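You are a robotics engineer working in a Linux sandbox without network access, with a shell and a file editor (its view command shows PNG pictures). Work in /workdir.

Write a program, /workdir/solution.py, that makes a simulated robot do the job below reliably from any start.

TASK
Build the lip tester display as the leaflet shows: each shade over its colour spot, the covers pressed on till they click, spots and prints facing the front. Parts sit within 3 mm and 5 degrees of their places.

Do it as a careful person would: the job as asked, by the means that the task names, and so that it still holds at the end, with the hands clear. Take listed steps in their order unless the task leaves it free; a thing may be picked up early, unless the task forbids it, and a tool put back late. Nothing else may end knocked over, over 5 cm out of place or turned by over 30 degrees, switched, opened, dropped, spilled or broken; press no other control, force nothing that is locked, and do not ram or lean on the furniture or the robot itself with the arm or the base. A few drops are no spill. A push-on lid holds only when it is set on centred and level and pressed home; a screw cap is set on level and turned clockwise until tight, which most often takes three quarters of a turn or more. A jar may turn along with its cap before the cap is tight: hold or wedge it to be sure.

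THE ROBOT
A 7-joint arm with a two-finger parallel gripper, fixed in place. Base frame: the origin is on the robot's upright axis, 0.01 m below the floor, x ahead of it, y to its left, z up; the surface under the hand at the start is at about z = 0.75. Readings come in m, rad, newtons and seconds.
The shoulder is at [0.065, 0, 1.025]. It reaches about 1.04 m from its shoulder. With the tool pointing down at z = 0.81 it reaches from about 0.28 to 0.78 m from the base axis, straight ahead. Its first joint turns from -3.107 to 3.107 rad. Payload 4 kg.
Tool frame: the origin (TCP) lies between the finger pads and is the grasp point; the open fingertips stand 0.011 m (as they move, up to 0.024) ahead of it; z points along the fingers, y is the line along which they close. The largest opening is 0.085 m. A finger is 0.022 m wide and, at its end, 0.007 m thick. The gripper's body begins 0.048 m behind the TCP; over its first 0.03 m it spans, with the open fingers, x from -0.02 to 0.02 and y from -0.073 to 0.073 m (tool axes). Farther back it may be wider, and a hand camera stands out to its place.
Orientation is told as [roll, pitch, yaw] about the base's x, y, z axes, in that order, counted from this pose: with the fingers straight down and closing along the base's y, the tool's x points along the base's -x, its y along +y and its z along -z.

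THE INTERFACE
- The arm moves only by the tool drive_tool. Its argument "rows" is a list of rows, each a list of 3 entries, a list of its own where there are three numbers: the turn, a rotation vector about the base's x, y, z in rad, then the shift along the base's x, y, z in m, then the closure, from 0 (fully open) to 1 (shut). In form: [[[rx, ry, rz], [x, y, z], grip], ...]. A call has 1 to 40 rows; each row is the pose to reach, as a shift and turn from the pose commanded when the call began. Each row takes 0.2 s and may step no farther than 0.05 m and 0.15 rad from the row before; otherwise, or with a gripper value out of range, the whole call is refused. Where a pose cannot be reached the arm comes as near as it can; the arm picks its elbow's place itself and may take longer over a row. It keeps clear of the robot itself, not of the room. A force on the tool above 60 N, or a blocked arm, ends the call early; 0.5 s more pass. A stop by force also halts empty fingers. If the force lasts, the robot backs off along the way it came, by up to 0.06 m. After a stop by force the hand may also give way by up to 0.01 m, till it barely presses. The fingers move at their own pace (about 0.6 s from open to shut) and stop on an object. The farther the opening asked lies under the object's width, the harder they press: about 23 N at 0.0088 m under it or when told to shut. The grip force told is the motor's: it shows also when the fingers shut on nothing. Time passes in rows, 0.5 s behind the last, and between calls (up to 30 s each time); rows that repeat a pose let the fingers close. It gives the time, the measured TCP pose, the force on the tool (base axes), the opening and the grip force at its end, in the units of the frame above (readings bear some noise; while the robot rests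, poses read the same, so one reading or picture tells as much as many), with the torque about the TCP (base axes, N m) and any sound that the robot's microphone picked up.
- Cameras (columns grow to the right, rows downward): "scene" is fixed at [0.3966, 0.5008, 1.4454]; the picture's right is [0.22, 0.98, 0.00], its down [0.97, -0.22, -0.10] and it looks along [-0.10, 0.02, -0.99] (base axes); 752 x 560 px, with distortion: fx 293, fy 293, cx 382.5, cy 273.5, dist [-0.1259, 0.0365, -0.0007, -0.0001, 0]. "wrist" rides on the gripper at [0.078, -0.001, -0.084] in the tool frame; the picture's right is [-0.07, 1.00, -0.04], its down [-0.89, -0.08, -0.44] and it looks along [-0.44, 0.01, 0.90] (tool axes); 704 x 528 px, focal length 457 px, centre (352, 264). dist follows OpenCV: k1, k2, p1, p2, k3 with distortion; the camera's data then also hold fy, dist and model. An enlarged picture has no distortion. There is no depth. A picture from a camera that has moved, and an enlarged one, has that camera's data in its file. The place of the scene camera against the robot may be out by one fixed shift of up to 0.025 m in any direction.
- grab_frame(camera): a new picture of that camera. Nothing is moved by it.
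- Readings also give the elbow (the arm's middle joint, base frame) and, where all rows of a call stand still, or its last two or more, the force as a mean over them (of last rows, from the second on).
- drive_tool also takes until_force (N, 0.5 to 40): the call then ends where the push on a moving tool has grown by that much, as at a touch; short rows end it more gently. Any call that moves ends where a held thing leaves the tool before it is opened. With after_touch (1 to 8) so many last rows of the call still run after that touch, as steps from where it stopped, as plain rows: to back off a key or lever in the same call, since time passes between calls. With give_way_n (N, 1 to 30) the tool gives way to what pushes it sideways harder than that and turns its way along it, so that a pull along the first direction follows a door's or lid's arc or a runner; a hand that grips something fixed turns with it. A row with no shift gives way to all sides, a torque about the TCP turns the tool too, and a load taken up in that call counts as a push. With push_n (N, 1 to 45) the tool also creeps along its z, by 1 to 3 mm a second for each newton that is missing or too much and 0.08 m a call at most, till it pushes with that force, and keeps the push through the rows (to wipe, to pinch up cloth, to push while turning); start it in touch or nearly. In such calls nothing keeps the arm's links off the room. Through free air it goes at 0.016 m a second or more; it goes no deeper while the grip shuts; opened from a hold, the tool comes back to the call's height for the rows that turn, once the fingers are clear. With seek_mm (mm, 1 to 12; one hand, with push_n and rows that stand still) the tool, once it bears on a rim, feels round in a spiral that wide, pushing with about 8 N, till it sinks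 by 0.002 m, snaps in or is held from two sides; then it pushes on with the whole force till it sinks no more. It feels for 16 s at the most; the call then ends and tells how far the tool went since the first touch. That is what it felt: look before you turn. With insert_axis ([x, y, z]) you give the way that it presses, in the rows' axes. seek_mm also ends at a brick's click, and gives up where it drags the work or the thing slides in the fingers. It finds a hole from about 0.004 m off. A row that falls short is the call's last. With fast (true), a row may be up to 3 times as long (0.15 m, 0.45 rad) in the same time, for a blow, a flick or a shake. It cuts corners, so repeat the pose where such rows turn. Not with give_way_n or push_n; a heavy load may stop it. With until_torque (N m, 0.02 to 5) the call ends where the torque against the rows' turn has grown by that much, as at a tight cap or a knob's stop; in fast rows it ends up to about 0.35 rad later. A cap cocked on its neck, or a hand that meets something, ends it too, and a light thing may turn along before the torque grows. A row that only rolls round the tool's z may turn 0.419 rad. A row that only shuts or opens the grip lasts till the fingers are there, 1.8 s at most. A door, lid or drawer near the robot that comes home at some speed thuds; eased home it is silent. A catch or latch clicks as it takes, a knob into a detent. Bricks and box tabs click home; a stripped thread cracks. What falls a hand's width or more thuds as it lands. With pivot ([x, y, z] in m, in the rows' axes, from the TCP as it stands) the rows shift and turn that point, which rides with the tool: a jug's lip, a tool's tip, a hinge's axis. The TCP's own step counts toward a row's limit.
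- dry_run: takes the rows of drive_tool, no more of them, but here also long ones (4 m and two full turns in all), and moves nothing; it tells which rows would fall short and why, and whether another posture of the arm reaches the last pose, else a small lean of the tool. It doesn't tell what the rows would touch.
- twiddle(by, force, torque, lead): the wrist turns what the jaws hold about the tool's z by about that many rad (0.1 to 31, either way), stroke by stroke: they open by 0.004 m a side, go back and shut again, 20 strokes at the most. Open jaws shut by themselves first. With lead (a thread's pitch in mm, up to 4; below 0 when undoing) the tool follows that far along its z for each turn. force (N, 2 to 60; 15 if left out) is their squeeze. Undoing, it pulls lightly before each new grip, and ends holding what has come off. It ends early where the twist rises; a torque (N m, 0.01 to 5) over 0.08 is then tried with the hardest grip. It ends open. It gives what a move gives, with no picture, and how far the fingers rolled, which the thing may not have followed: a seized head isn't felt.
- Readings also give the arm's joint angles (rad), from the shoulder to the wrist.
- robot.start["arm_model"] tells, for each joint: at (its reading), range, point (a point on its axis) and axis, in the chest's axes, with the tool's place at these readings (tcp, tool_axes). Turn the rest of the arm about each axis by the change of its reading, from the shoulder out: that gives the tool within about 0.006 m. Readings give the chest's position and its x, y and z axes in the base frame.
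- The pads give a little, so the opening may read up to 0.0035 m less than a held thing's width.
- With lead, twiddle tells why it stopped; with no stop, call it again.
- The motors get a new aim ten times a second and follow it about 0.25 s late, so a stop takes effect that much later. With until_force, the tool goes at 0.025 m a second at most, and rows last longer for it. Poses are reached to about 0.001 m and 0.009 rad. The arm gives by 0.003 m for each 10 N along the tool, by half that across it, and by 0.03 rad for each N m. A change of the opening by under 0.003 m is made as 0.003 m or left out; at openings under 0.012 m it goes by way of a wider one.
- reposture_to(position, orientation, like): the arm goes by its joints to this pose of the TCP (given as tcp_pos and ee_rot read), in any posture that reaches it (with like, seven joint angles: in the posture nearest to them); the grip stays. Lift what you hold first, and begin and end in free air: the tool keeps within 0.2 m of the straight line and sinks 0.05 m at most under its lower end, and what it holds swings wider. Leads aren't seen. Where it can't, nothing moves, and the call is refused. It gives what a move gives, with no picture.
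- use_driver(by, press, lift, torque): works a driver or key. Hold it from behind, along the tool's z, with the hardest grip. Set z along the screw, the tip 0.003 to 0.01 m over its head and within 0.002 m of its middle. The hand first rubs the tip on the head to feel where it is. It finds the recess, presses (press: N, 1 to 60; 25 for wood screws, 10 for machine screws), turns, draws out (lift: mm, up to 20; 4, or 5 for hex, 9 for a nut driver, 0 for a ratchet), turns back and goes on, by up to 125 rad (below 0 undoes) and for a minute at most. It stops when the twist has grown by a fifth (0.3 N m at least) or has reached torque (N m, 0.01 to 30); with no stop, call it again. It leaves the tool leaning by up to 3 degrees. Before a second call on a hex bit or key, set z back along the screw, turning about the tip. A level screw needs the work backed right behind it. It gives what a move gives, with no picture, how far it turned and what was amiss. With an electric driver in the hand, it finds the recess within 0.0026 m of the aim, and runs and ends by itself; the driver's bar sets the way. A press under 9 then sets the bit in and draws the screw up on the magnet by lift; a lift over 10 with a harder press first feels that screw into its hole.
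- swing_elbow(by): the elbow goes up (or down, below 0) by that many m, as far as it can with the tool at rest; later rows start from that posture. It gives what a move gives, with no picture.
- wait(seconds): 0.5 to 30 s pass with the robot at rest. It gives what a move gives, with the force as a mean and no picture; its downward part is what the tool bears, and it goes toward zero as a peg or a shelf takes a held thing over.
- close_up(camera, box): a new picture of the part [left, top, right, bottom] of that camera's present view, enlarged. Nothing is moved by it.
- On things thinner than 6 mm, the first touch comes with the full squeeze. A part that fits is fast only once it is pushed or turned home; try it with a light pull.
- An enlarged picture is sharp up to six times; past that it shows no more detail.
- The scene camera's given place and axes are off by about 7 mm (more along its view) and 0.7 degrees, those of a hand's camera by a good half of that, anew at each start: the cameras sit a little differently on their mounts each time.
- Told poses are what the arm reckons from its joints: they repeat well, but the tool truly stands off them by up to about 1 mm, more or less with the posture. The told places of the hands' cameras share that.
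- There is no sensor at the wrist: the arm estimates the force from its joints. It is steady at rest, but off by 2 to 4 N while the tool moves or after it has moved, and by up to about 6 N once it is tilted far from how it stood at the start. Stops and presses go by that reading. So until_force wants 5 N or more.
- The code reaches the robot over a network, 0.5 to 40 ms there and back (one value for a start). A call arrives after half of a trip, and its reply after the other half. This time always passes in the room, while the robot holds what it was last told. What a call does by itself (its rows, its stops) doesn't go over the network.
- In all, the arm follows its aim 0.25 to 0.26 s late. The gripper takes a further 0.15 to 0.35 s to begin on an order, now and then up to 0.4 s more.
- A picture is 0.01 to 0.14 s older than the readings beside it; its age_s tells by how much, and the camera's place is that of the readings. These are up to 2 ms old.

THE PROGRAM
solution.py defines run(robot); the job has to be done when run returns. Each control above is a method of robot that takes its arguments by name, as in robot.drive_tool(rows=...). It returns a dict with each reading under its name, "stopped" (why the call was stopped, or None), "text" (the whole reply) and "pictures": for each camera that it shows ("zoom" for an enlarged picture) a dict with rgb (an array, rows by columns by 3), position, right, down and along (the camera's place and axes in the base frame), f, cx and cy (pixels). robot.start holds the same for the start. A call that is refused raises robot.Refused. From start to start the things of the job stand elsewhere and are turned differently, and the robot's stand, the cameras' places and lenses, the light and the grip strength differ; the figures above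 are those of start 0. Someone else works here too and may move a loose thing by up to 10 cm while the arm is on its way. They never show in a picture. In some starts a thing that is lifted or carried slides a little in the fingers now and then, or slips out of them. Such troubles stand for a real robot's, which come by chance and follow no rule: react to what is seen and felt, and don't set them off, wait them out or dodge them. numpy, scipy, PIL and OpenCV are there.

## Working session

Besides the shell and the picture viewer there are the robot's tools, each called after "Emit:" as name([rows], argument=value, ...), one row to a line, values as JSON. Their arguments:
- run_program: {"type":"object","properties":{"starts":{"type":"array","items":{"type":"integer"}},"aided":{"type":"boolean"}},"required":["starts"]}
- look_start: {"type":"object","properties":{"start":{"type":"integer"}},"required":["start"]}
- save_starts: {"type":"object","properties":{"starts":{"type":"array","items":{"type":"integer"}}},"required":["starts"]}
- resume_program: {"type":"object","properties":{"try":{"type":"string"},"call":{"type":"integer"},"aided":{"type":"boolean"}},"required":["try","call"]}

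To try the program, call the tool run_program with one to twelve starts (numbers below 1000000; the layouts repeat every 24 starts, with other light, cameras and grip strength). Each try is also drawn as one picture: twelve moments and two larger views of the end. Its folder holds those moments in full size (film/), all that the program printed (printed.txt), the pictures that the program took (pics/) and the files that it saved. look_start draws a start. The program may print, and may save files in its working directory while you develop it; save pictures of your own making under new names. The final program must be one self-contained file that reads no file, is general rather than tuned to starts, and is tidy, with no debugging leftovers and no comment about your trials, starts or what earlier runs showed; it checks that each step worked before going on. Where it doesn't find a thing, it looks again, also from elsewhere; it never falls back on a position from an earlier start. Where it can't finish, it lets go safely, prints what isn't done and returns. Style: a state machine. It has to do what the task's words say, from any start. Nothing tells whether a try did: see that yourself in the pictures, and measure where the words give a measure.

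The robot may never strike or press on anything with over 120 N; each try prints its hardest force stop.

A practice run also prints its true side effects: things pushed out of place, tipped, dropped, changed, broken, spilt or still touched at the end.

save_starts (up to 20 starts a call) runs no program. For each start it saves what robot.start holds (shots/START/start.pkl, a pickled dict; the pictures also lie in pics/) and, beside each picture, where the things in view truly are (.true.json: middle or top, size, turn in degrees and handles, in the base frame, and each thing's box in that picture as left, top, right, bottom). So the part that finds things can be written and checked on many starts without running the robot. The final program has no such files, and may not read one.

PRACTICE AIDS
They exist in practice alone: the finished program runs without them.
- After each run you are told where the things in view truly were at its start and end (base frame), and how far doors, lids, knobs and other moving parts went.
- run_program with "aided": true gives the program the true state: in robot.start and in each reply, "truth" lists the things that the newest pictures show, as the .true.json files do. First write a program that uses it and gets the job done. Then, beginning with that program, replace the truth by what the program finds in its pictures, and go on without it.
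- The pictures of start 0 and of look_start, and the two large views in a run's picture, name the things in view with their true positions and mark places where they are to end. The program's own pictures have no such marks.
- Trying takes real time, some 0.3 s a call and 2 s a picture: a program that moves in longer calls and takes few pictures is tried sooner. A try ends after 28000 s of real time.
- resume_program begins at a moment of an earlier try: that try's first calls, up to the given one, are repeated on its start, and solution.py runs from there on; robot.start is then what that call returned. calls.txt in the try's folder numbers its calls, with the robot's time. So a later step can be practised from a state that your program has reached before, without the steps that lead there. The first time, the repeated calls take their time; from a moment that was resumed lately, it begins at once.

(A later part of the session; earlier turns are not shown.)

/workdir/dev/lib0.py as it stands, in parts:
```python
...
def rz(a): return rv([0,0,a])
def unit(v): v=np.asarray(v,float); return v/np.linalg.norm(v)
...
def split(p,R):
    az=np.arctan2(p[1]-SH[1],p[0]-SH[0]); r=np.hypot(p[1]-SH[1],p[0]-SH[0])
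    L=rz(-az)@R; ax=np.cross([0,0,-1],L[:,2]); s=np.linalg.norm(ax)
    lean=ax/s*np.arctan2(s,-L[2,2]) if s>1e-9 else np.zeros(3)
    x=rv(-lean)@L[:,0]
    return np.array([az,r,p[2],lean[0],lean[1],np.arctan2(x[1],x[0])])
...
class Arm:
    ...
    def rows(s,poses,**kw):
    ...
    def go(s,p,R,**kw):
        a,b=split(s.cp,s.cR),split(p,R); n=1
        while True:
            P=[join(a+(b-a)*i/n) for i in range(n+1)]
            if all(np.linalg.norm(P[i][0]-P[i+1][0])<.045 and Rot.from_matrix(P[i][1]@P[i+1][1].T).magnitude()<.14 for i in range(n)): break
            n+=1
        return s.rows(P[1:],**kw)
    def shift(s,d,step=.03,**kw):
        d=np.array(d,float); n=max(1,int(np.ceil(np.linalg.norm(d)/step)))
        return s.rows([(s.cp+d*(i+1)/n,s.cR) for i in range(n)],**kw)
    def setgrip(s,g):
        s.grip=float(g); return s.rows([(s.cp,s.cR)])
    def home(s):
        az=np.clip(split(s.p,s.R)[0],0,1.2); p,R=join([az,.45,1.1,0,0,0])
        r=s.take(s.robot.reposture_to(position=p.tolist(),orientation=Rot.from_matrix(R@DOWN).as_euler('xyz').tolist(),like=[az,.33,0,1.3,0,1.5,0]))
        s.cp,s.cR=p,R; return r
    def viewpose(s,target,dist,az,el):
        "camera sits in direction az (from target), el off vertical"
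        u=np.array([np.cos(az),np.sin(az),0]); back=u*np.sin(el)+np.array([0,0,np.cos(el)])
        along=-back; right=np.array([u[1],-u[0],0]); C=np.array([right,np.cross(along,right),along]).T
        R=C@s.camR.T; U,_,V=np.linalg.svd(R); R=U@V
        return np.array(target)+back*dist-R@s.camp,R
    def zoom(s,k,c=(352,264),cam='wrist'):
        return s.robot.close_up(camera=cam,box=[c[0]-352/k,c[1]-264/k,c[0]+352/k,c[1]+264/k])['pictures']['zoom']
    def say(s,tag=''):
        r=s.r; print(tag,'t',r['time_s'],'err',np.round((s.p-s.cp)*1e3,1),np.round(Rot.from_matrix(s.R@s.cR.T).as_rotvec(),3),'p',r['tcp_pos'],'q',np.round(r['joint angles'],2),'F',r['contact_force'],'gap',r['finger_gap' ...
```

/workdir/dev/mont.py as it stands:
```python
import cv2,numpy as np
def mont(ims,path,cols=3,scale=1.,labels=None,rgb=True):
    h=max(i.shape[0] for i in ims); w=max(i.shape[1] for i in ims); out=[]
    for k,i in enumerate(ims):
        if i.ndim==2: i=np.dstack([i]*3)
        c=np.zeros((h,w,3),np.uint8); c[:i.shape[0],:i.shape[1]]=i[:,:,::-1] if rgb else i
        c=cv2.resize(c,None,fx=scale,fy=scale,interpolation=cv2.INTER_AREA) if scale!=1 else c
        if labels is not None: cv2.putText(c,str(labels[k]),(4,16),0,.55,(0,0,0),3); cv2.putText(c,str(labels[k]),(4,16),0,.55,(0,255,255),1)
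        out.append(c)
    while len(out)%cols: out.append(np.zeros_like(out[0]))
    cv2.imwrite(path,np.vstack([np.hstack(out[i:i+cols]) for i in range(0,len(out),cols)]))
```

Emit:
run_program(starts=[19], aided=true)

```text
start 19: the program ran to its end; ended at 20 s after 9 calls; force stops 0; side effects: the hand isn't clear of lb cheek; picture: runs/008_start19/film.png
truly, at the start (base frame, m): display base middle [0.523, 0.542, 0.745], turned 114.0 degrees; stepped side panel middle [0.415, 0.78, 0.779], turned -123.0 degrees; stepped side panel middle [0.395, 0.75, 0.779], turned 57.0 degrees; lipstick bar middle [0.254, 0.56, 0.742], turned -39.0 degrees; gloss bar middle [0.309, 0.678, 0.742], turned -49.0 degrees; header card middle [0.434, 0.809, 0.832], turned 147.0 degrees; price strip middle [0.376, 0.721, 0.756], turned -33.0 degrees; matt lipstick middle [0.34, 0.434, 0.765], turned 15.0 degrees; matt lipstick middle [0.459, 0.201, 0.765], turned 147.0 degrees; matt lipstick middle [0.544, 0.189, 0.765], turned 29.0 degrees; matt lipstick middle [0.403, 0.318, 0.765], turned -159.0 degrees; sealed lip gloss middle [0.652, 0.393, 0.777], turned -96.0 degrees; sealed lip gloss middle [0.692, 0.325, 0.777], turned -172.0 degrees; sealed lip gloss middle [0.672, 0.359, 0.777], turned -174.0 degrees; sealed lip gloss middle [0.711, 0.291, 0.777], turned 0.0 degrees; wand cup middle [0.388, 0.41, 0.763], turned 60.0 degrees
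truly, at the end (base frame, m): display base middle [0.523, 0.542, 0.745], turned 114.0 degrees; stepped side panel middle [0.399, 0.757, 0.779], turned -123.0 degrees; stepped side panel middle [0.379, 0.726, 0.779], turned 57.0 degrees; lipstick bar middle [0.254, 0.56, 0.742], turned -39.0 degrees; gloss bar middle [0.307, 0.675, 0.742], turned -46.0 degrees; header card middle [0.417, 0.784, 0.832], turned 147.0 degrees; price strip middle [0.36, 0.697, 0.756], turned -33.0 degrees; matt lipstick middle [0.34, 0.434, 0.765], turned 15.0 degrees; matt lipstick middle [0.459, 0.201, 0.765], turned 147.0 degrees; matt lipstick middle [0.403, 0.318, 0.765], turned -159.0 degrees; sealed lip gloss middle [0.652, 0.393, 0.777], turned -96.0 degrees; sealed lip gloss middle [0.692, 0.325, 0.777], turned -172.0 degrees; sealed lip gloss middle [0.672, 0.359, 0.777], turned -174.0 degrees; sealed lip gloss middle [0.711, 0.291, 0.777], turned 0.0 degrees; wand cup middle [0.388, 0.41, 0.763], turned 60.0 degrees; panel block middle [0.39, 0.743, 0.746], turned -33.0 degrees
down t 13.5 err [ 0.6 -0.9  0.2] [-0.002 -0.002  0.   ] p [0.385, 0.7331, 0.7797] q [ 1.15  1.16 -0.09  0.85  0.24  0.7  -0.33] F [-2.9, -0.7, 2.3] gap 0.0683 0.4 None
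[('gloss bar', [0.309, 0.678, 0.742], -49.0, 0), ('header card', [0.434, 0.809, 0.832], 147.0, 0), ('price strip', [0.376, 0.721, 0.756], -33.0, 1)]
pull t 17.6 err [1.9 0.6 4. ] [ 0.004 -0.003  0.001] p [0.3673, 0.7052, 0.7835] q [ 1.17  1.07 -0.06  1.06  0.26  0.58 -0.37] F [0.9, 4.5, 4.0] gap 0.068 0.0 None
[('gloss bar', [0.308, 0.677, 0.742], -47.0, 0), ('header card', [0.418, 0.787, 0.832], 147.0, 2), ('price strip', [0.361, 0.7, 0.756], -33.0, 4)]
```

```bash
cd /workdir && sed -i "s/if extra: print('   >>',extra,.*/extra=[e for e in extra if not e.startswith('mean force')]\n            if extra: print('   >>',extra,[k for k in r if 'sound' in k or 'hear' in k])/; s/,'q',np.round(r\['joint angles'\],2)//; s/np.round(Rot.from_matrix(s.R@s.cR.T).as_rotvec(),3),'p'/'p'/" dev/lib0.py && cat > dev/exp0.py <<'E'
from vis0 import *
from lib0 import *
mt=np.load('/workdir/dev/mt18.npy'); S=.9875e-3; Z=.7497
B=np.array([.4619,.3145,Z]); BY=-1.276; RB=rz(BY); UP=np.array([0,0,1.])
def tool(y,z):
    z=unit(z); y=unit(y); return np.array([np.cross(y,z),y,z]).T
def gap(w): return 1-w/.085
def scene(a,p,k=25):
    sc=pickle.load(open('/workdir/shots/18/start.pkl','rb'))['pictures']['scene']; q=p-sc['position']; x=np.array([q@sc['right'],q@sc['down'],q@sc['along']])
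    u=cv2.projectPoints(x[None],np.zeros(3),np.zeros(3),np.array([[sc['f'],0,sc['cx']],[0,sc['fy'],sc['cy']],[0,0,1]]),sc['dist'])[0][0,0]
    a.robot.close_up(camera='scene',box=[u[0]-k*1.34,u[1]-k,u[0]+k*1.34,u[1]+k])
def move(a,name,p0,R0,p1,R1,gp,gy,gz,w,rim,ahead=.02,press=10):
    best=None
    for sg in(1,-1):
        G=tool(np.array(gy)*sg,gz); g=np.array(gp)*S-G[:,2]*ahead
        c=max(abs(split(p+R@g,R@G)[5]) for p,R in((p0,R0),(p1,R1)))
        if best is None or c<best[0]: best=c,g,G
    _,g,G=best; pa,Ra,pb,Rb=p0+R0@g,R0@G,p1+R1@g,R1@G
    a.grip=gap(w+.012); a.go(np.r_[a.cp[:2],.97],a.cR); a.go(np.r_[pa[:2],.97],Ra); a.go(pa,Ra); a.setgrip(1); a.say(name+' grip'); a.robot.grab_frame(camera='wrist')
    a.shift(UP*.03,.01); a.go(np.r_[pa[:2],.97],Ra); a.go(np.r_[pb[:2],.97],Rb); a.go(pb+UP*(rim+.006),Rb); a.say(name+' over'); a.robot.grab_frame(camera='wrist')
    a.shift(-UP*(rim+.016),.002,until_force=press); a.say(name+' down %.1f'%((a.p[2]-pb[2])*1e3))
    if a.p[2]-pb[2]>.005 and name!='cover':
        a.rows([(a.cp,a.cR)]*2,push_n=12,seek_mm=4,insert_axis=[0,0,-1]); a.say(name+' seek %.1f'%((a.p[2]-pb[2])*1e3)); print((a.p-pb)@RB*1e3)
    if name=='cover':
        for i in range(6): a.shift(-UP*.002,.002); a.say('  press %.1f'%((a.p[2]-pb[2])*1e3))
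        a.cp=a.cp; a.shift(UP*.008)
    scene(a,a.p,35); a.setgrip(gap(w+.007)); a.shift(UP*.06,.02)
E
cat > solution.py <<'E'
import sys; sys.path.insert(0,'/workdir/dev')
from exp0 import *
def run(robot):
    a=Arm(robot); a.home()
    for loc in [(95,48,24),(95,-28,24),(75,67,24),(-93,-61,24),(13,-61,24),(62,-55,24)]:
        a.go(*a.viewpose(B+RB@np.array(loc)*S,.22,.6,.01)); a.zoom(5)
    move(a,'panel1',np.array([.3471,.5609,.7547]),rz(.24),B+RB@np.array([95,10,5])*S,RB,(0,21.5,60),(0,1,0),(.2,0,-1),.047,.019)
    move(a,'panel2',np.array([.3844,.5703,.7547]),rz(-2.90),B+RB@np.array([-95,10,5])*S,RB,(0,21.5,60),(0,1,0),(-.25,0,-1),.047,.019)
    move(a,'wbar',np.array([.116,.4582,Z]),rz(2.2012),B+RB@np.array([0,-15,41])*S,RB,(0,0,3),(0,1,0),(0,0,-1),.038,.010)
    move(a,'lip',np.array([.3597,.1942,Z]),RB,B+RB@np.array([-60,-15,47])*S,RB,(0,0,16),(0,1,0),(0,0,-1),.021,.012,.022)
    move(a,'cover',np.array([.5991,.0456,.7633]),RB,B+RB@np.array([-60,-15,75])*S,RB,(0,0,30),(0,1,0),(0,0,-1),.021,.04,.022)
    move(a,'cup',np.array([.391,.1481,Z]),RB,B+RB@np.array([62,-55,10])*S,RB,(0,0,32),(1,0,0),(0,0,-1),.028,.014,.022)
    scene(a,B+[0,0,.05],50)
E
```

```text
(no output)
```

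Emit:
run_program(starts=[18], aided=true)

```text
start 18: the program ran to its end; ended at 155 s after 106 calls; force stops 0; side effects: none; picture: runs/009_start18/film.png
truly, at the start (base frame, m): display base middle [0.463, 0.315, 0.762], turned -73.0 degrees; stepped side panel middle [0.384, 0.571, 0.798], turned -166.0 degrees; stepped side panel middle [0.347, 0.562, 0.798], turned 14.0 degrees; lipstick bar middle [0.116, 0.459, 0.759], turned 126.0 degrees; gloss bar middle [0.242, 0.442, 0.759], turned -53.0 degrees; header card middle [0.42, 0.58, 0.853], turned 104.0 degrees; price strip middle [0.312, 0.553, 0.773], turned -76.0 degrees; matt lipstick middle [0.361, 0.194, 0.783], turned 43.0 degrees; matt lipstick middle [0.226, 0.334, 0.783], turned 46.0 degrees; matt lipstick middle [0.624, 0.33, 0.783], turned -54.0 degrees; matt lipstick middle [0.619, 0.417, 0.783], turned -172.0 degrees; sealed lip gloss middle [0.641, 0.187, 0.795], turned -126.0 degrees; sealed lip gloss middle [0.658, 0.148, 0.795], turned -149.0 degrees; sealed lip gloss middle [0.674, 0.11, 0.795], turned 80.0 degrees; sealed lip gloss middle [0.69, 0.072, 0.795], turned -155.0 degrees; wand cup middle [0.392, 0.148, 0.781], turned -135.0 degrees
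truly, at the end (base frame, m): display base middle [0.463, 0.315, 0.762], turned -73.0 degrees; stepped side panel middle [0.445, 0.408, 0.801], turned -73.0 degrees; stepped side panel middle [0.499, 0.228, 0.801], turned -73.0 degrees; lipstick bar middle [0.449, 0.311, 0.802], turned -73.0 degrees; gloss bar middle [0.242, 0.442, 0.759], turned -53.0 degrees; header card middle [0.418, 0.579, 0.854], turned 103.0 degrees; price strip middle [0.306, 0.554, 0.773], turned -77.0 degrees; matt lipstick middle [0.432, 0.368, 0.831], turned 44.0 degrees; matt lipstick middle [0.226, 0.334, 0.783], turned 46.0 degrees; matt lipstick middle [0.624, 0.33, 0.783], turned -54.0 degrees; matt lipstick middle [0.619, 0.417, 0.783], turned -172.0 degrees; sealed lip gloss middle [0.641, 0.187, 0.795], turned -126.0 degrees; sealed lip gloss middle [0.658, 0.148, 0.795], turned -149.0 degrees; sealed lip gloss middle [0.674, 0.11, 0.795], turned 80.0 degrees; sealed lip gloss middle [0.69, 0.072, 0.795], turned -155.0 degrees; wand cup middle [0.429, 0.241, 0.789], turned -135.0 degrees
rip t 97.0 err [-0.6 -0.3 -0. ] p [0.3591, 0.1939, 0.7875] F [-1.6, 1.0, 2.2] gap 0.0207 22.2 None
lip over t 102.4 err [-0.5  0.   0.3] p [0.43, 0.3669, 0.8522] F [-1.9, 4.2, 2.6] gap 0.0207 23.0 None
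   >> ["stopped in row 12: the force on the tool changed by as much as was asked; the commanded pose now lies on the row's line, as far along as the tool got"] []
lip down 1.5 t 105.4 err [0. 0. 0.] p [0.4302, 0.3668, 0.8354] F [-0.9, 2.5, 3.2] gap 0.0207 23.1 stopped in row 12: the force on the tool changed by as much as was asked; the commanded pose now lies on the row's line, as far along as the tool got
cover grip t 114.1 err [-0.7  0.6 -0.2] p [0.5984, 0.0462, 0.8147] F [-0.1, 2.8, 0.9] gap 0.0205 23.4 None
cover over t 121.8 err [-0.1  0.4  0.1] p [0.4304, 0.3673, 0.9215] F [-2.3, 2.1, 1.6] gap 0.0205 22.4 None
   >> ["stopped in row 27: the force on the tool changed by as much as was asked; the commanded pose now lies on the row's line, as far along as the tool got"] []
cover down 1.7 t 127.6 err [0. 0. 0.] p [0.4303, 0.3677, 0.8771] F [-0.7, 2.1, 4.0] gap 0.0205 22.7 stopped in row 27: the force on the tool changed by as much as was asked; the commanded pose now lies on the row's line, as far along as the tool got
  press 1.6 t 128.3 err [0.1 0.1 1.9] p [0.4304, 0.3678, 0.877] F [-1.1, 2.0, 6.5] gap 0.0205 22.9 None
  press 1.4 t 129.1 err [ 0.3 -0.1  3.7] p [0.4306, 0.3676, 0.8768] F [-1.7, 2.0, 9.6] gap 0.0205 22.2 None
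  press 1.3 t 129.8 err [0.3 0.1 5.6] p [0.4306, 0.3678, 0.8767] F [-1.0, 1.0, 12.7] gap 0.0205 22.9 None
  press 1.2 t 130.5 err [0.4 0.2 7.5] p [0.4307, 0.3679, 0.8766] F [-1.1, 1.2, 15.5] gap 0.0205 23.2 None
  press 1.2 t 131.2 err [0.9 0.5 9.5] p [0.4312, 0.3682, 0.8766] F [-1.5, 0.6, 18.8] gap 0.0205 22.2 None
  press 1.1 t 131.9 err [ 1.3  0.8 11.4] p [0.4316, 0.3685, 0.8765] F [-2.0, -0.2, 22.1] gap 0.0205 22.9 None
cup grip t 142.0 err [-0.3 -1.  -0.5] p [0.3907, 0.1471, 0.8028] F [0.8, 1.3, 2.4] gap 0.0276 22.7 None
cup over t 148.4 err [ 0.2 -0.8 -0.1] p [0.4279, 0.2393, 0.8331] F [-2.0, 1.2, 1.2] gap 0.0276 22.4 None
   >> ["stopped in row 14: the force on the tool changed by as much as was asked; the commanded pose now lies on the row's line, as far along as the tool got"] []
cup down -2.3 t 151.8 err [0. 0. 0.] p [0.427, 0.2396, 0.8109] F [-0.8, 1.7, 3.0] gap 0.0276 23.1 stopped in row 14: the force on the tool changed by as much as was asked; the commanded pose now lies on the row's line, as far along as the tool got
```

```bash
cd /workdir && head -22 runs/009_start18/printed.txt | sed 's/the force on the tool changed.*//' | cut -c1-330; python3 -c "
import sys,glob; sys.path.insert(0,'dev')
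from mont import *
f=sorted(glob.glob('runs/009_start18/pics/*.png'))[2:]
k=[0,3,6,7,8,12,13,14,16,17,19,20,22,23,24,5]
mont([cv2.imread(f[i]) for i in k],'pics/a.png',4,.52,k,False)"
```

```text
panel1 grip t 22.2 err [-0.1 -0.4  0.6] p [0.3381, 0.5802, 0.8342] F [-2.0, 1.2, 3.6] gap 0.0465 22.4 None
panel1 over t 28.3 err [ 0.  -0.  -0.6] p [0.5178, 0.2375, 0.8579] F [-0.4, 1.3, 2.8] gap 0.0465 22.3 None
   >> ["stopped in row 15: 
panel1 down 4.1 t 31.8 err [0. 0. 0.] p [0.5177, 0.2377, 0.8376] F [-1.7, 1.1, 2.9] gap 0.0465 22.4 stopped in row 15: 
panel2 grip t 41.6 err [ 0.3 -0.3 -0.1] p [0.3886, 0.5506, 0.8448] F [0.0, -1.3, 19.3] gap 0.0465 22.3 None
panel2 over t 47.9 err [-0.2  1.1  5. ] p [0.4656, 0.4098, 0.8633] F [-2.0, 0.8, 8.4] gap 0.0465 22.5 None
   >> ["stopped in row 4: 
panel2 down 29.9 t 49.3 err [0. 0. 0.] p [0.466, 0.4093, 0.8632] F [-0.5, 3.0, 2.9] gap 0.0465 22.6 stopped in row 4: 
   >> ['the tool went since the first touch: [-0.0014, 0.0064, -0.0163]', 'stopped in row 2: it sank and bears again, or is held from two sides; the commanded pose is now the measured one'] []
panel2 seek 13.3 t 63.3 err [0. 0. 0.] p [0.4645, 0.4158, 0.8466] F [-0.4, 2.3, 2.9] gap 0.0465 22.4 stopped in row 2: it sank and bears again, or is held from two sides; the commanded pose is now the measured one
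[-7.21284916  0.81379485 13.30965   ]
wbar grip t 74.1 err [0.7 0.6 0.6] p [0.1167, 0.4588, 0.7733] F [-2.1, 1.2, 3.7] gap 0.0375 22.3 None
wbar over t 83.4 err [ 0.9 -0.1  0. ] p [0.4486, 0.3101, 0.8292] F [-1.0, 1.0, 1.3] gap 0.0375 22.9 None
   >> ["stopped in row 10: 
wbar down 4.1 t 85.9 err [0. 0. 0.] p [0.4485, 0.3101, 0.8173] F [-1.0, 0.2, 2.7] gap 0.0375 22.3 stopped in row 10: 
lip grip t 97.0 err [-0.6 -0.3 -0. ] p [0.3591, 0.1939, 0.7875] F [-1.6, 1.0, 2.2] gap 0.0207 22.2 None
lip over t 102.4 err [-0.5  0.   0.3] p [0.43, 0.3669, 0.8522] F [-1.9, 4.2, 2.6] gap 0.0207 23.0 None
   >> ["stopped in row 12: 
lip down 1.5 t 105.4 err [0. 0. 0.] p [0.4302, 0.3668, 0.8354] F [-0.9, 2.5, 3.2] gap 0.0207 23.1 stopped in row 12: 
cover grip t 114.1 err [-0.7  0.6 -0.2] p [0.5984, 0.0462, 0.8147] F [-0.1, 2.8, 0.9] gap 0.0205 23.4 None
cover over t 121.8 err [-0.1  0.4  0.1] p [0.4304, 0.3673, 0.9215] F [-2.3, 2.1, 1.6] gap 0.0205 22.4 None
   >> ["stopped in row 27: 
```

View /workdir/pics/a.png

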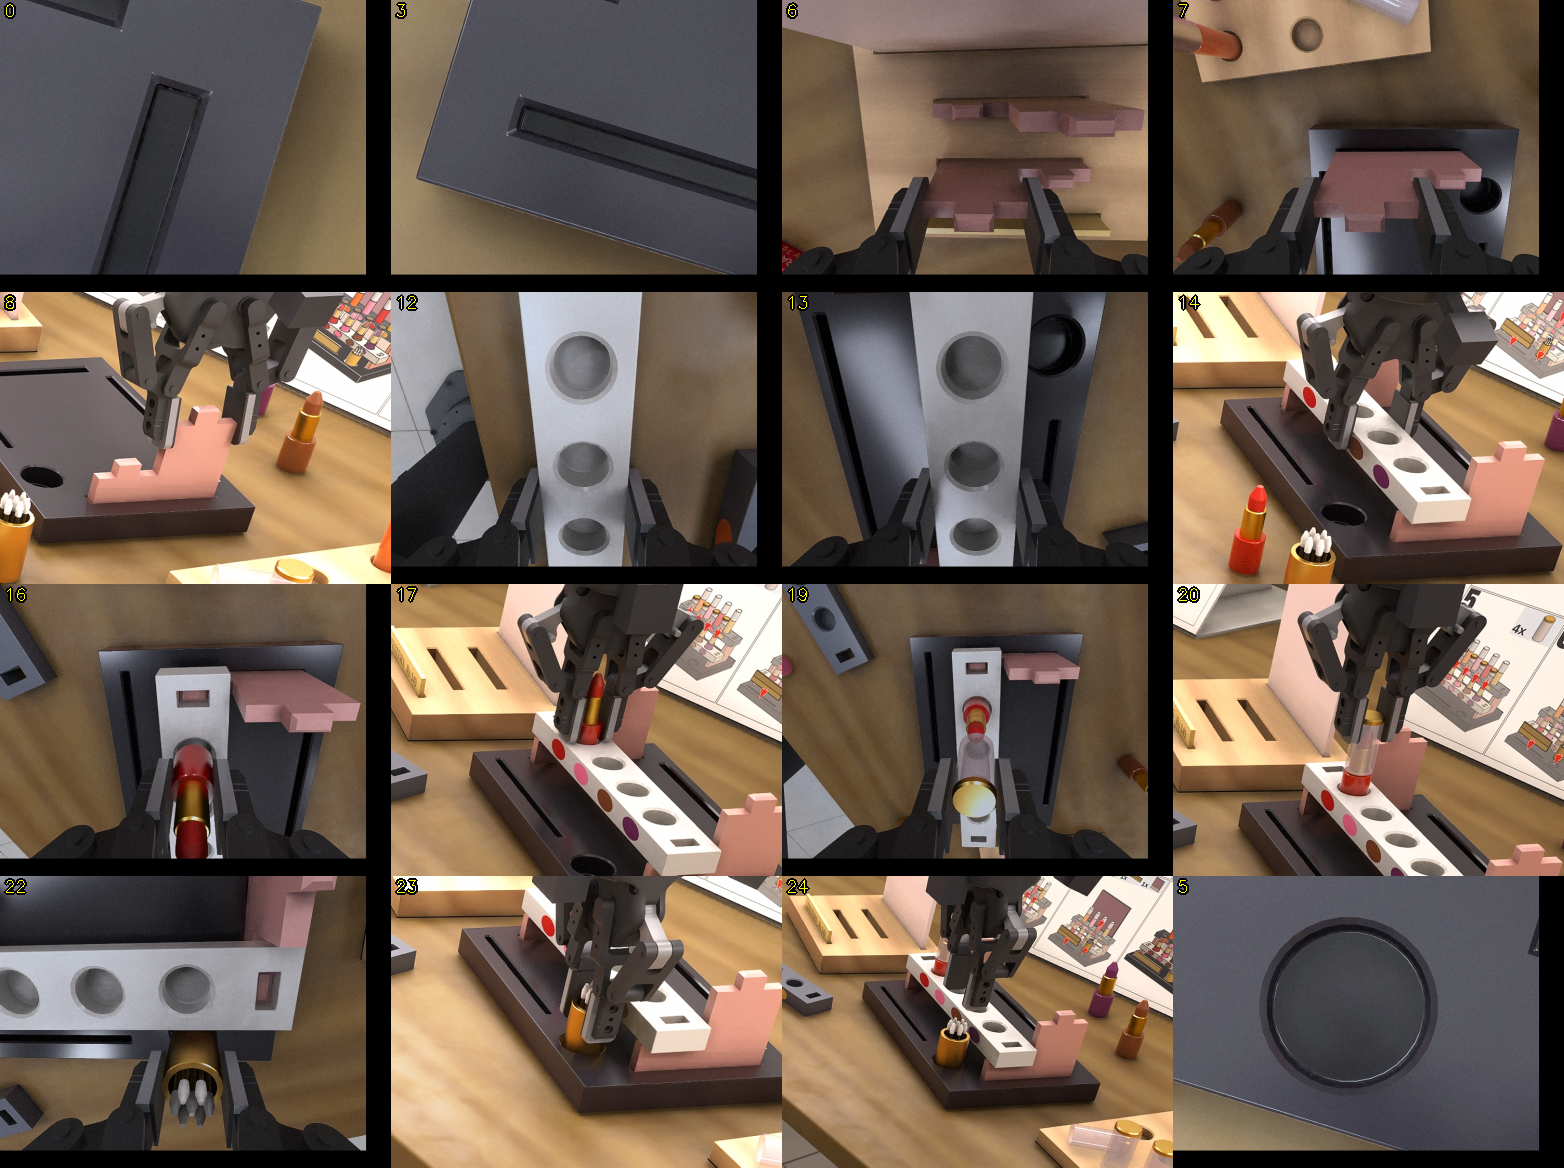

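```bash
cd /workdir && cat > solution.py <<'E'
import sys; sys.path.insert(0,'/workdir/dev')
from exp0 import *
def run(robot):
    if 'tcp_pos' not in robot.start: robot.start.update(robot.wait(seconds=.5))
    a=Arm(robot); a.grip=.6
    top=B+RB@np.array([-60,-15,49+28+46])*S
    a.shift(UP*.08); a.grip=1.
    R=min([tool(RB[:,1]*k,(0,0,-1)) for k in(1,-1)],key=lambda R:abs(split(top,R)[5]))
    a.go(top+UP*.06,R); scene(a,top-UP*.03,18); a.go(top+UP*.03,R)
    a.shift(-UP*.02,.001,until_force=6); a.say('touch %.1f'%((a.p[2]-top[2])*1e3))
    for i in range(8): a.shift(-UP*.003,.003); a.say('  press %.1f'%((a.p[2]-top[2])*1e3))
    print(a.r['text'][-300:])
    scene(a,top-UP*.03,18)
    a.shift(UP*.06,.01); a.setgrip(gap(.03)); a.go(top+UP*.008,R); a.setgrip(1); a.shift(UP*.006,.002); a.say('pull'); scene(a,top-UP*.03,18); a.shift(-UP*.006,.002); a.setgrip(gap(.03)); a.shift(UP*.2)
    a.grip=0
    for az,el in [(-.9,.8),(-.6,.6)]:
        a.go(*a.viewpose([.42,.58,.9],.22,az,el)); a.say(); robot.grab_frame(camera='wrist')
E
```

```text
(no output)
```

Emit:
resume_program(try="009_start18", call=105)

```text
start 18: the program ran to its end; ended at 184 s after 28 calls; force stops 0; side effects: none; picture: runs/010_start18/film.png
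truly, at the start (base frame, m): display base middle [0.463, 0.315, 0.762], turned -73.0 degrees; stepped side panel middle [0.384, 0.571, 0.798], turned -166.0 degrees; stepped side panel middle [0.347, 0.562, 0.798], turned 14.0 degrees; lipstick bar middle [0.116, 0.459, 0.759], turned 126.0 degrees; gloss bar middle [0.242, 0.442, 0.759], turned -53.0 degrees; header card middle [0.42, 0.58, 0.853], turned 104.0 degrees; price strip middle [0.312, 0.553, 0.773], turned -76.0 degrees; matt lipstick middle [0.361, 0.194, 0.783], turned 43.0 degrees; matt lipstick middle [0.226, 0.334, 0.783], turned 46.0 degrees; matt lipstick middle [0.624, 0.33, 0.783], turned -54.0 degrees; matt lipstick middle [0.619, 0.417, 0.783], turned -172.0 degrees; sealed lip gloss middle [0.641, 0.187, 0.795], turned -126.0 degrees; sealed lip gloss middle [0.658, 0.148, 0.795], turned -149.0 degrees; sealed lip gloss middle [0.674, 0.11, 0.795], turned 80.0 degrees; sealed lip gloss middle [0.69, 0.072, 0.795], turned -155.0 degrees; wand cup middle [0.392, 0.148, 0.781], turned -135.0 degrees
truly, at the end (base frame, m): display base middle [0.463, 0.315, 0.762], turned -73.0 degrees; stepped side panel middle [0.445, 0.408, 0.801], turned -73.0 degrees; stepped side panel middle [0.499, 0.229, 0.801], turned -73.0 degrees; lipstick bar middle [0.449, 0.311, 0.802], turned -73.0 degrees; gloss bar middle [0.242, 0.442, 0.759], turned -53.0 degrees; header card middle [0.418, 0.579, 0.854], turned 103.0 degrees; price strip middle [0.306, 0.554, 0.773], turned -77.0 degrees; matt lipstick middle [0.432, 0.369, 0.831], turned 44.0 degrees; matt lipstick middle [0.226, 0.334, 0.783], turned 46.0 degrees; matt lipstick middle [0.624, 0.33, 0.783], turned -54.0 degrees; matt lipstick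 middle [0.619, 0.417, 0.783], turned -172.0 degrees; sealed lip gloss middle [0.641, 0.187, 0.795], turned -126.0 degrees; sealed lip gloss middle [0.658, 0.148, 0.795], turned -149.0 degrees; sealed lip gloss middle [0.674, 0.11, 0.795], turned 80.0 degrees; sealed lip gloss middle [0.69, 0.072, 0.795], turned -155.0 degrees; wand cup middle [0.429, 0.241, 0.789], turned -135.0 degrees
   >> ["stopped in row 10: the force on the tool changed by as much as was asked; the commanded pose now lies on the row's line, as far along as the tool got"] []
touch 25.0 t 162.4 err [0. 0. 0.] p [0.4315, 0.3675, 0.8962] F [0.1, 0.7, 2.8] gap 0.0 12.8 stopped in row 10: the force on the tool changed by as much as was asked; the commanded pose now lies on the row's line, as far along as the tool got
  press 24.7 t 163.1 err [-0.4  0.2  2.7] p [0.4311, 0.3677, 0.8959] F [-1.5, 2.8, 6.3] gap 0.0 13.1 None
  press 24.3 t 163.8 err [0.2 0.4 5.3] p [0.4317, 0.3679, 0.8955] F [-0.7, 1.6, 11.5] gap 0.0 13.1 None
  press 24.5 t 164.5 err [0.9 0.7 8.5] p [0.4324, 0.3682, 0.8957] F [-0.5, 0.6, 16.6] gap 0.0 12.7 None
  press 24.4 t 165.2 err [ 1.   1.  11.4] p [0.4325, 0.3685, 0.8956] F [-1.0, 0.2, 19.8] gap 0.0 13.1 None
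  press 24.3 t 165.9 err [0. 0. 0.] p [0.4332, 0.3689, 0.8955] F [-1.8, -1.1, 24.6] gap 0.0 13.3 None
  press 24.1 t 166.7 err [0.2 0.1 2.8] p [0.4334, 0.369, 0.8953] F [-1.7, -1.4, 29.7] gap 0.0 13.0 None
  press 23.5 t 167.4 err [1.2 0.8 5.2] p [0.4344, 0.3697, 0.8947] F [-2.6, -2.4, 34.4] gap 0.0 13.5 None
   >> ['heard: snap'] ['heard']
  press 22.9 t 168.1 err [1.  0.5 7.6] p [0.4342, 0.3694, 0.8941] F [-3.6, -2.3, 35.7] gap 0.0 12.8 None
_force: 12.8
joint angles: [0.543, 0.677, -0.408, 1.461, 0.304, 1.045, 0.843]
elbow: [0.2871, 0.1301, 1.354]
joints allow a turn about the tool's z of: [4.887, -2.793]
chest position: [-0.0007, -0.0004, 1.0248]
chest axes: [[1.0, 0.0, 0.0005], [0.0, 1.0, 0.0005], [-0.0005, -0.0005, 1.0]]
heard: snap
pull t 174.5 err [ 0.2  0.1 -0.3] p [0.4307, 0.367, 0.8849] F [-1.0, 1.9, -0.2] gap 0.0205 22.8 None
 t 183.2 err [-0.4 -0.6 -0.7] p [0.4485, 0.5349, 1.0044] F [-1.2, 1.9, 3.1] gap 0.0851 0.1 None
   >> ['out of reach, approached as far as the arm can: row 2 (row 2: joint 4 at its end (1 is at the shoulder); short by 0.003 m and 0.035 rad)'] []
 t 184.2 err [ 2.  -9.6 -4.4] p [0.4446, 0.5488, 1.0091] F [0.9, 4.5, 0.7] gap 0.0851 0.1 None
```

```bash
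cd /workdir && python3 -c "
import sys,glob; sys.path.insert(0,'dev')
from mont import *
f=sorted(glob.glob('runs/010_start18/pics/*.png'))[-5:]
mont([cv2.imread(x) for x in f],'pics/a.png',3,.6,None,False)"
```

```text
(no output)
```

View /workdir/pics/a.png

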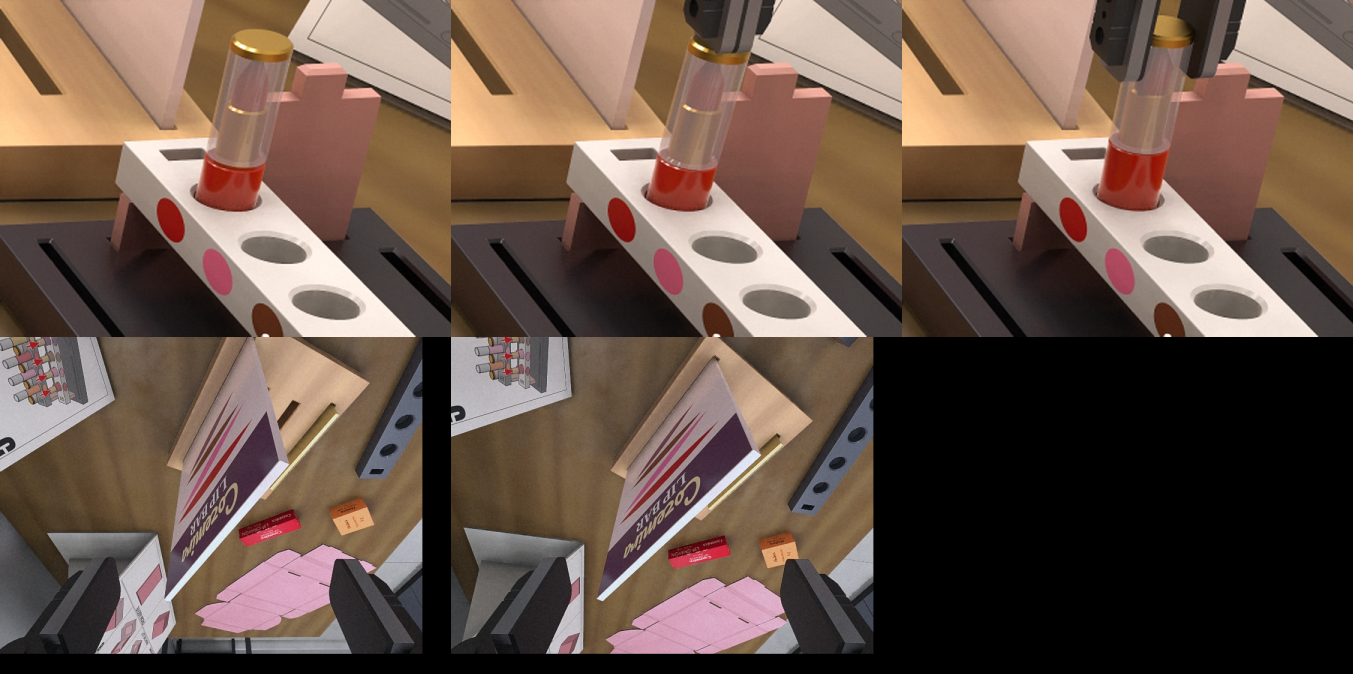

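```bash
cd /workdir
cat > solution.py <<'E'
import sys; sys.path.insert(0,'/workdir/dev')
from lib0 import *
def run(robot):
    a=Arm(robot); T={t['name']:t['centre'] for t in robot.start['truth']}
    a.home(); out=[]
    def shot(n,c,d,daz,el,k=1,off=0):
        az0=np.arctan2(c[1],c[0]-.06); p,R=a.viewpose(c,d,az0+daz,el); p=p+R[:,1]*off; W=p-.31*R[:,2]
        if not .3<np.linalg.norm(W-SH)<.725 or abs(split(p,R)[5])>2.8: print('skip',n,daz,el); return
        a.go(p,R); a.rows([(a.cp,a.cR)])
        z=a.zoom(k) if k>1 else robot.grab_frame(camera='wrist')['pictures']['wrist']
        z['tag']=n; z['p']=a.p; z['R']=a.R; z['q']=a.r['joint angles']; out.append(z)
    for r,azs in [(.46,[80,50,20,-10,-35]),(.72,[-25,-3,19,41,63,85])]:
        for az in np.radians(azs): shot('survey',np.array([.06+r*np.cos(az),r*np.sin(az),.75]),.45,0,0)
    c=np.array(T['display base'])
    for d,daz,el,k,off in [(.42,2.3,.65,1.4,0),(.34,1.6,.1,1,.08),(.26,0,0,1,0),(.34,-1.6,.1,1,.08),(.42,-2.3,.65,1.4,0),(.40,-1.3,.55,1.4,0)]: shot('base',c,d,daz,el,k,off)
    pickle.dump((out,robot.start['truth']),open('views.pkl','wb'))
E
```

```text
(no output)
```

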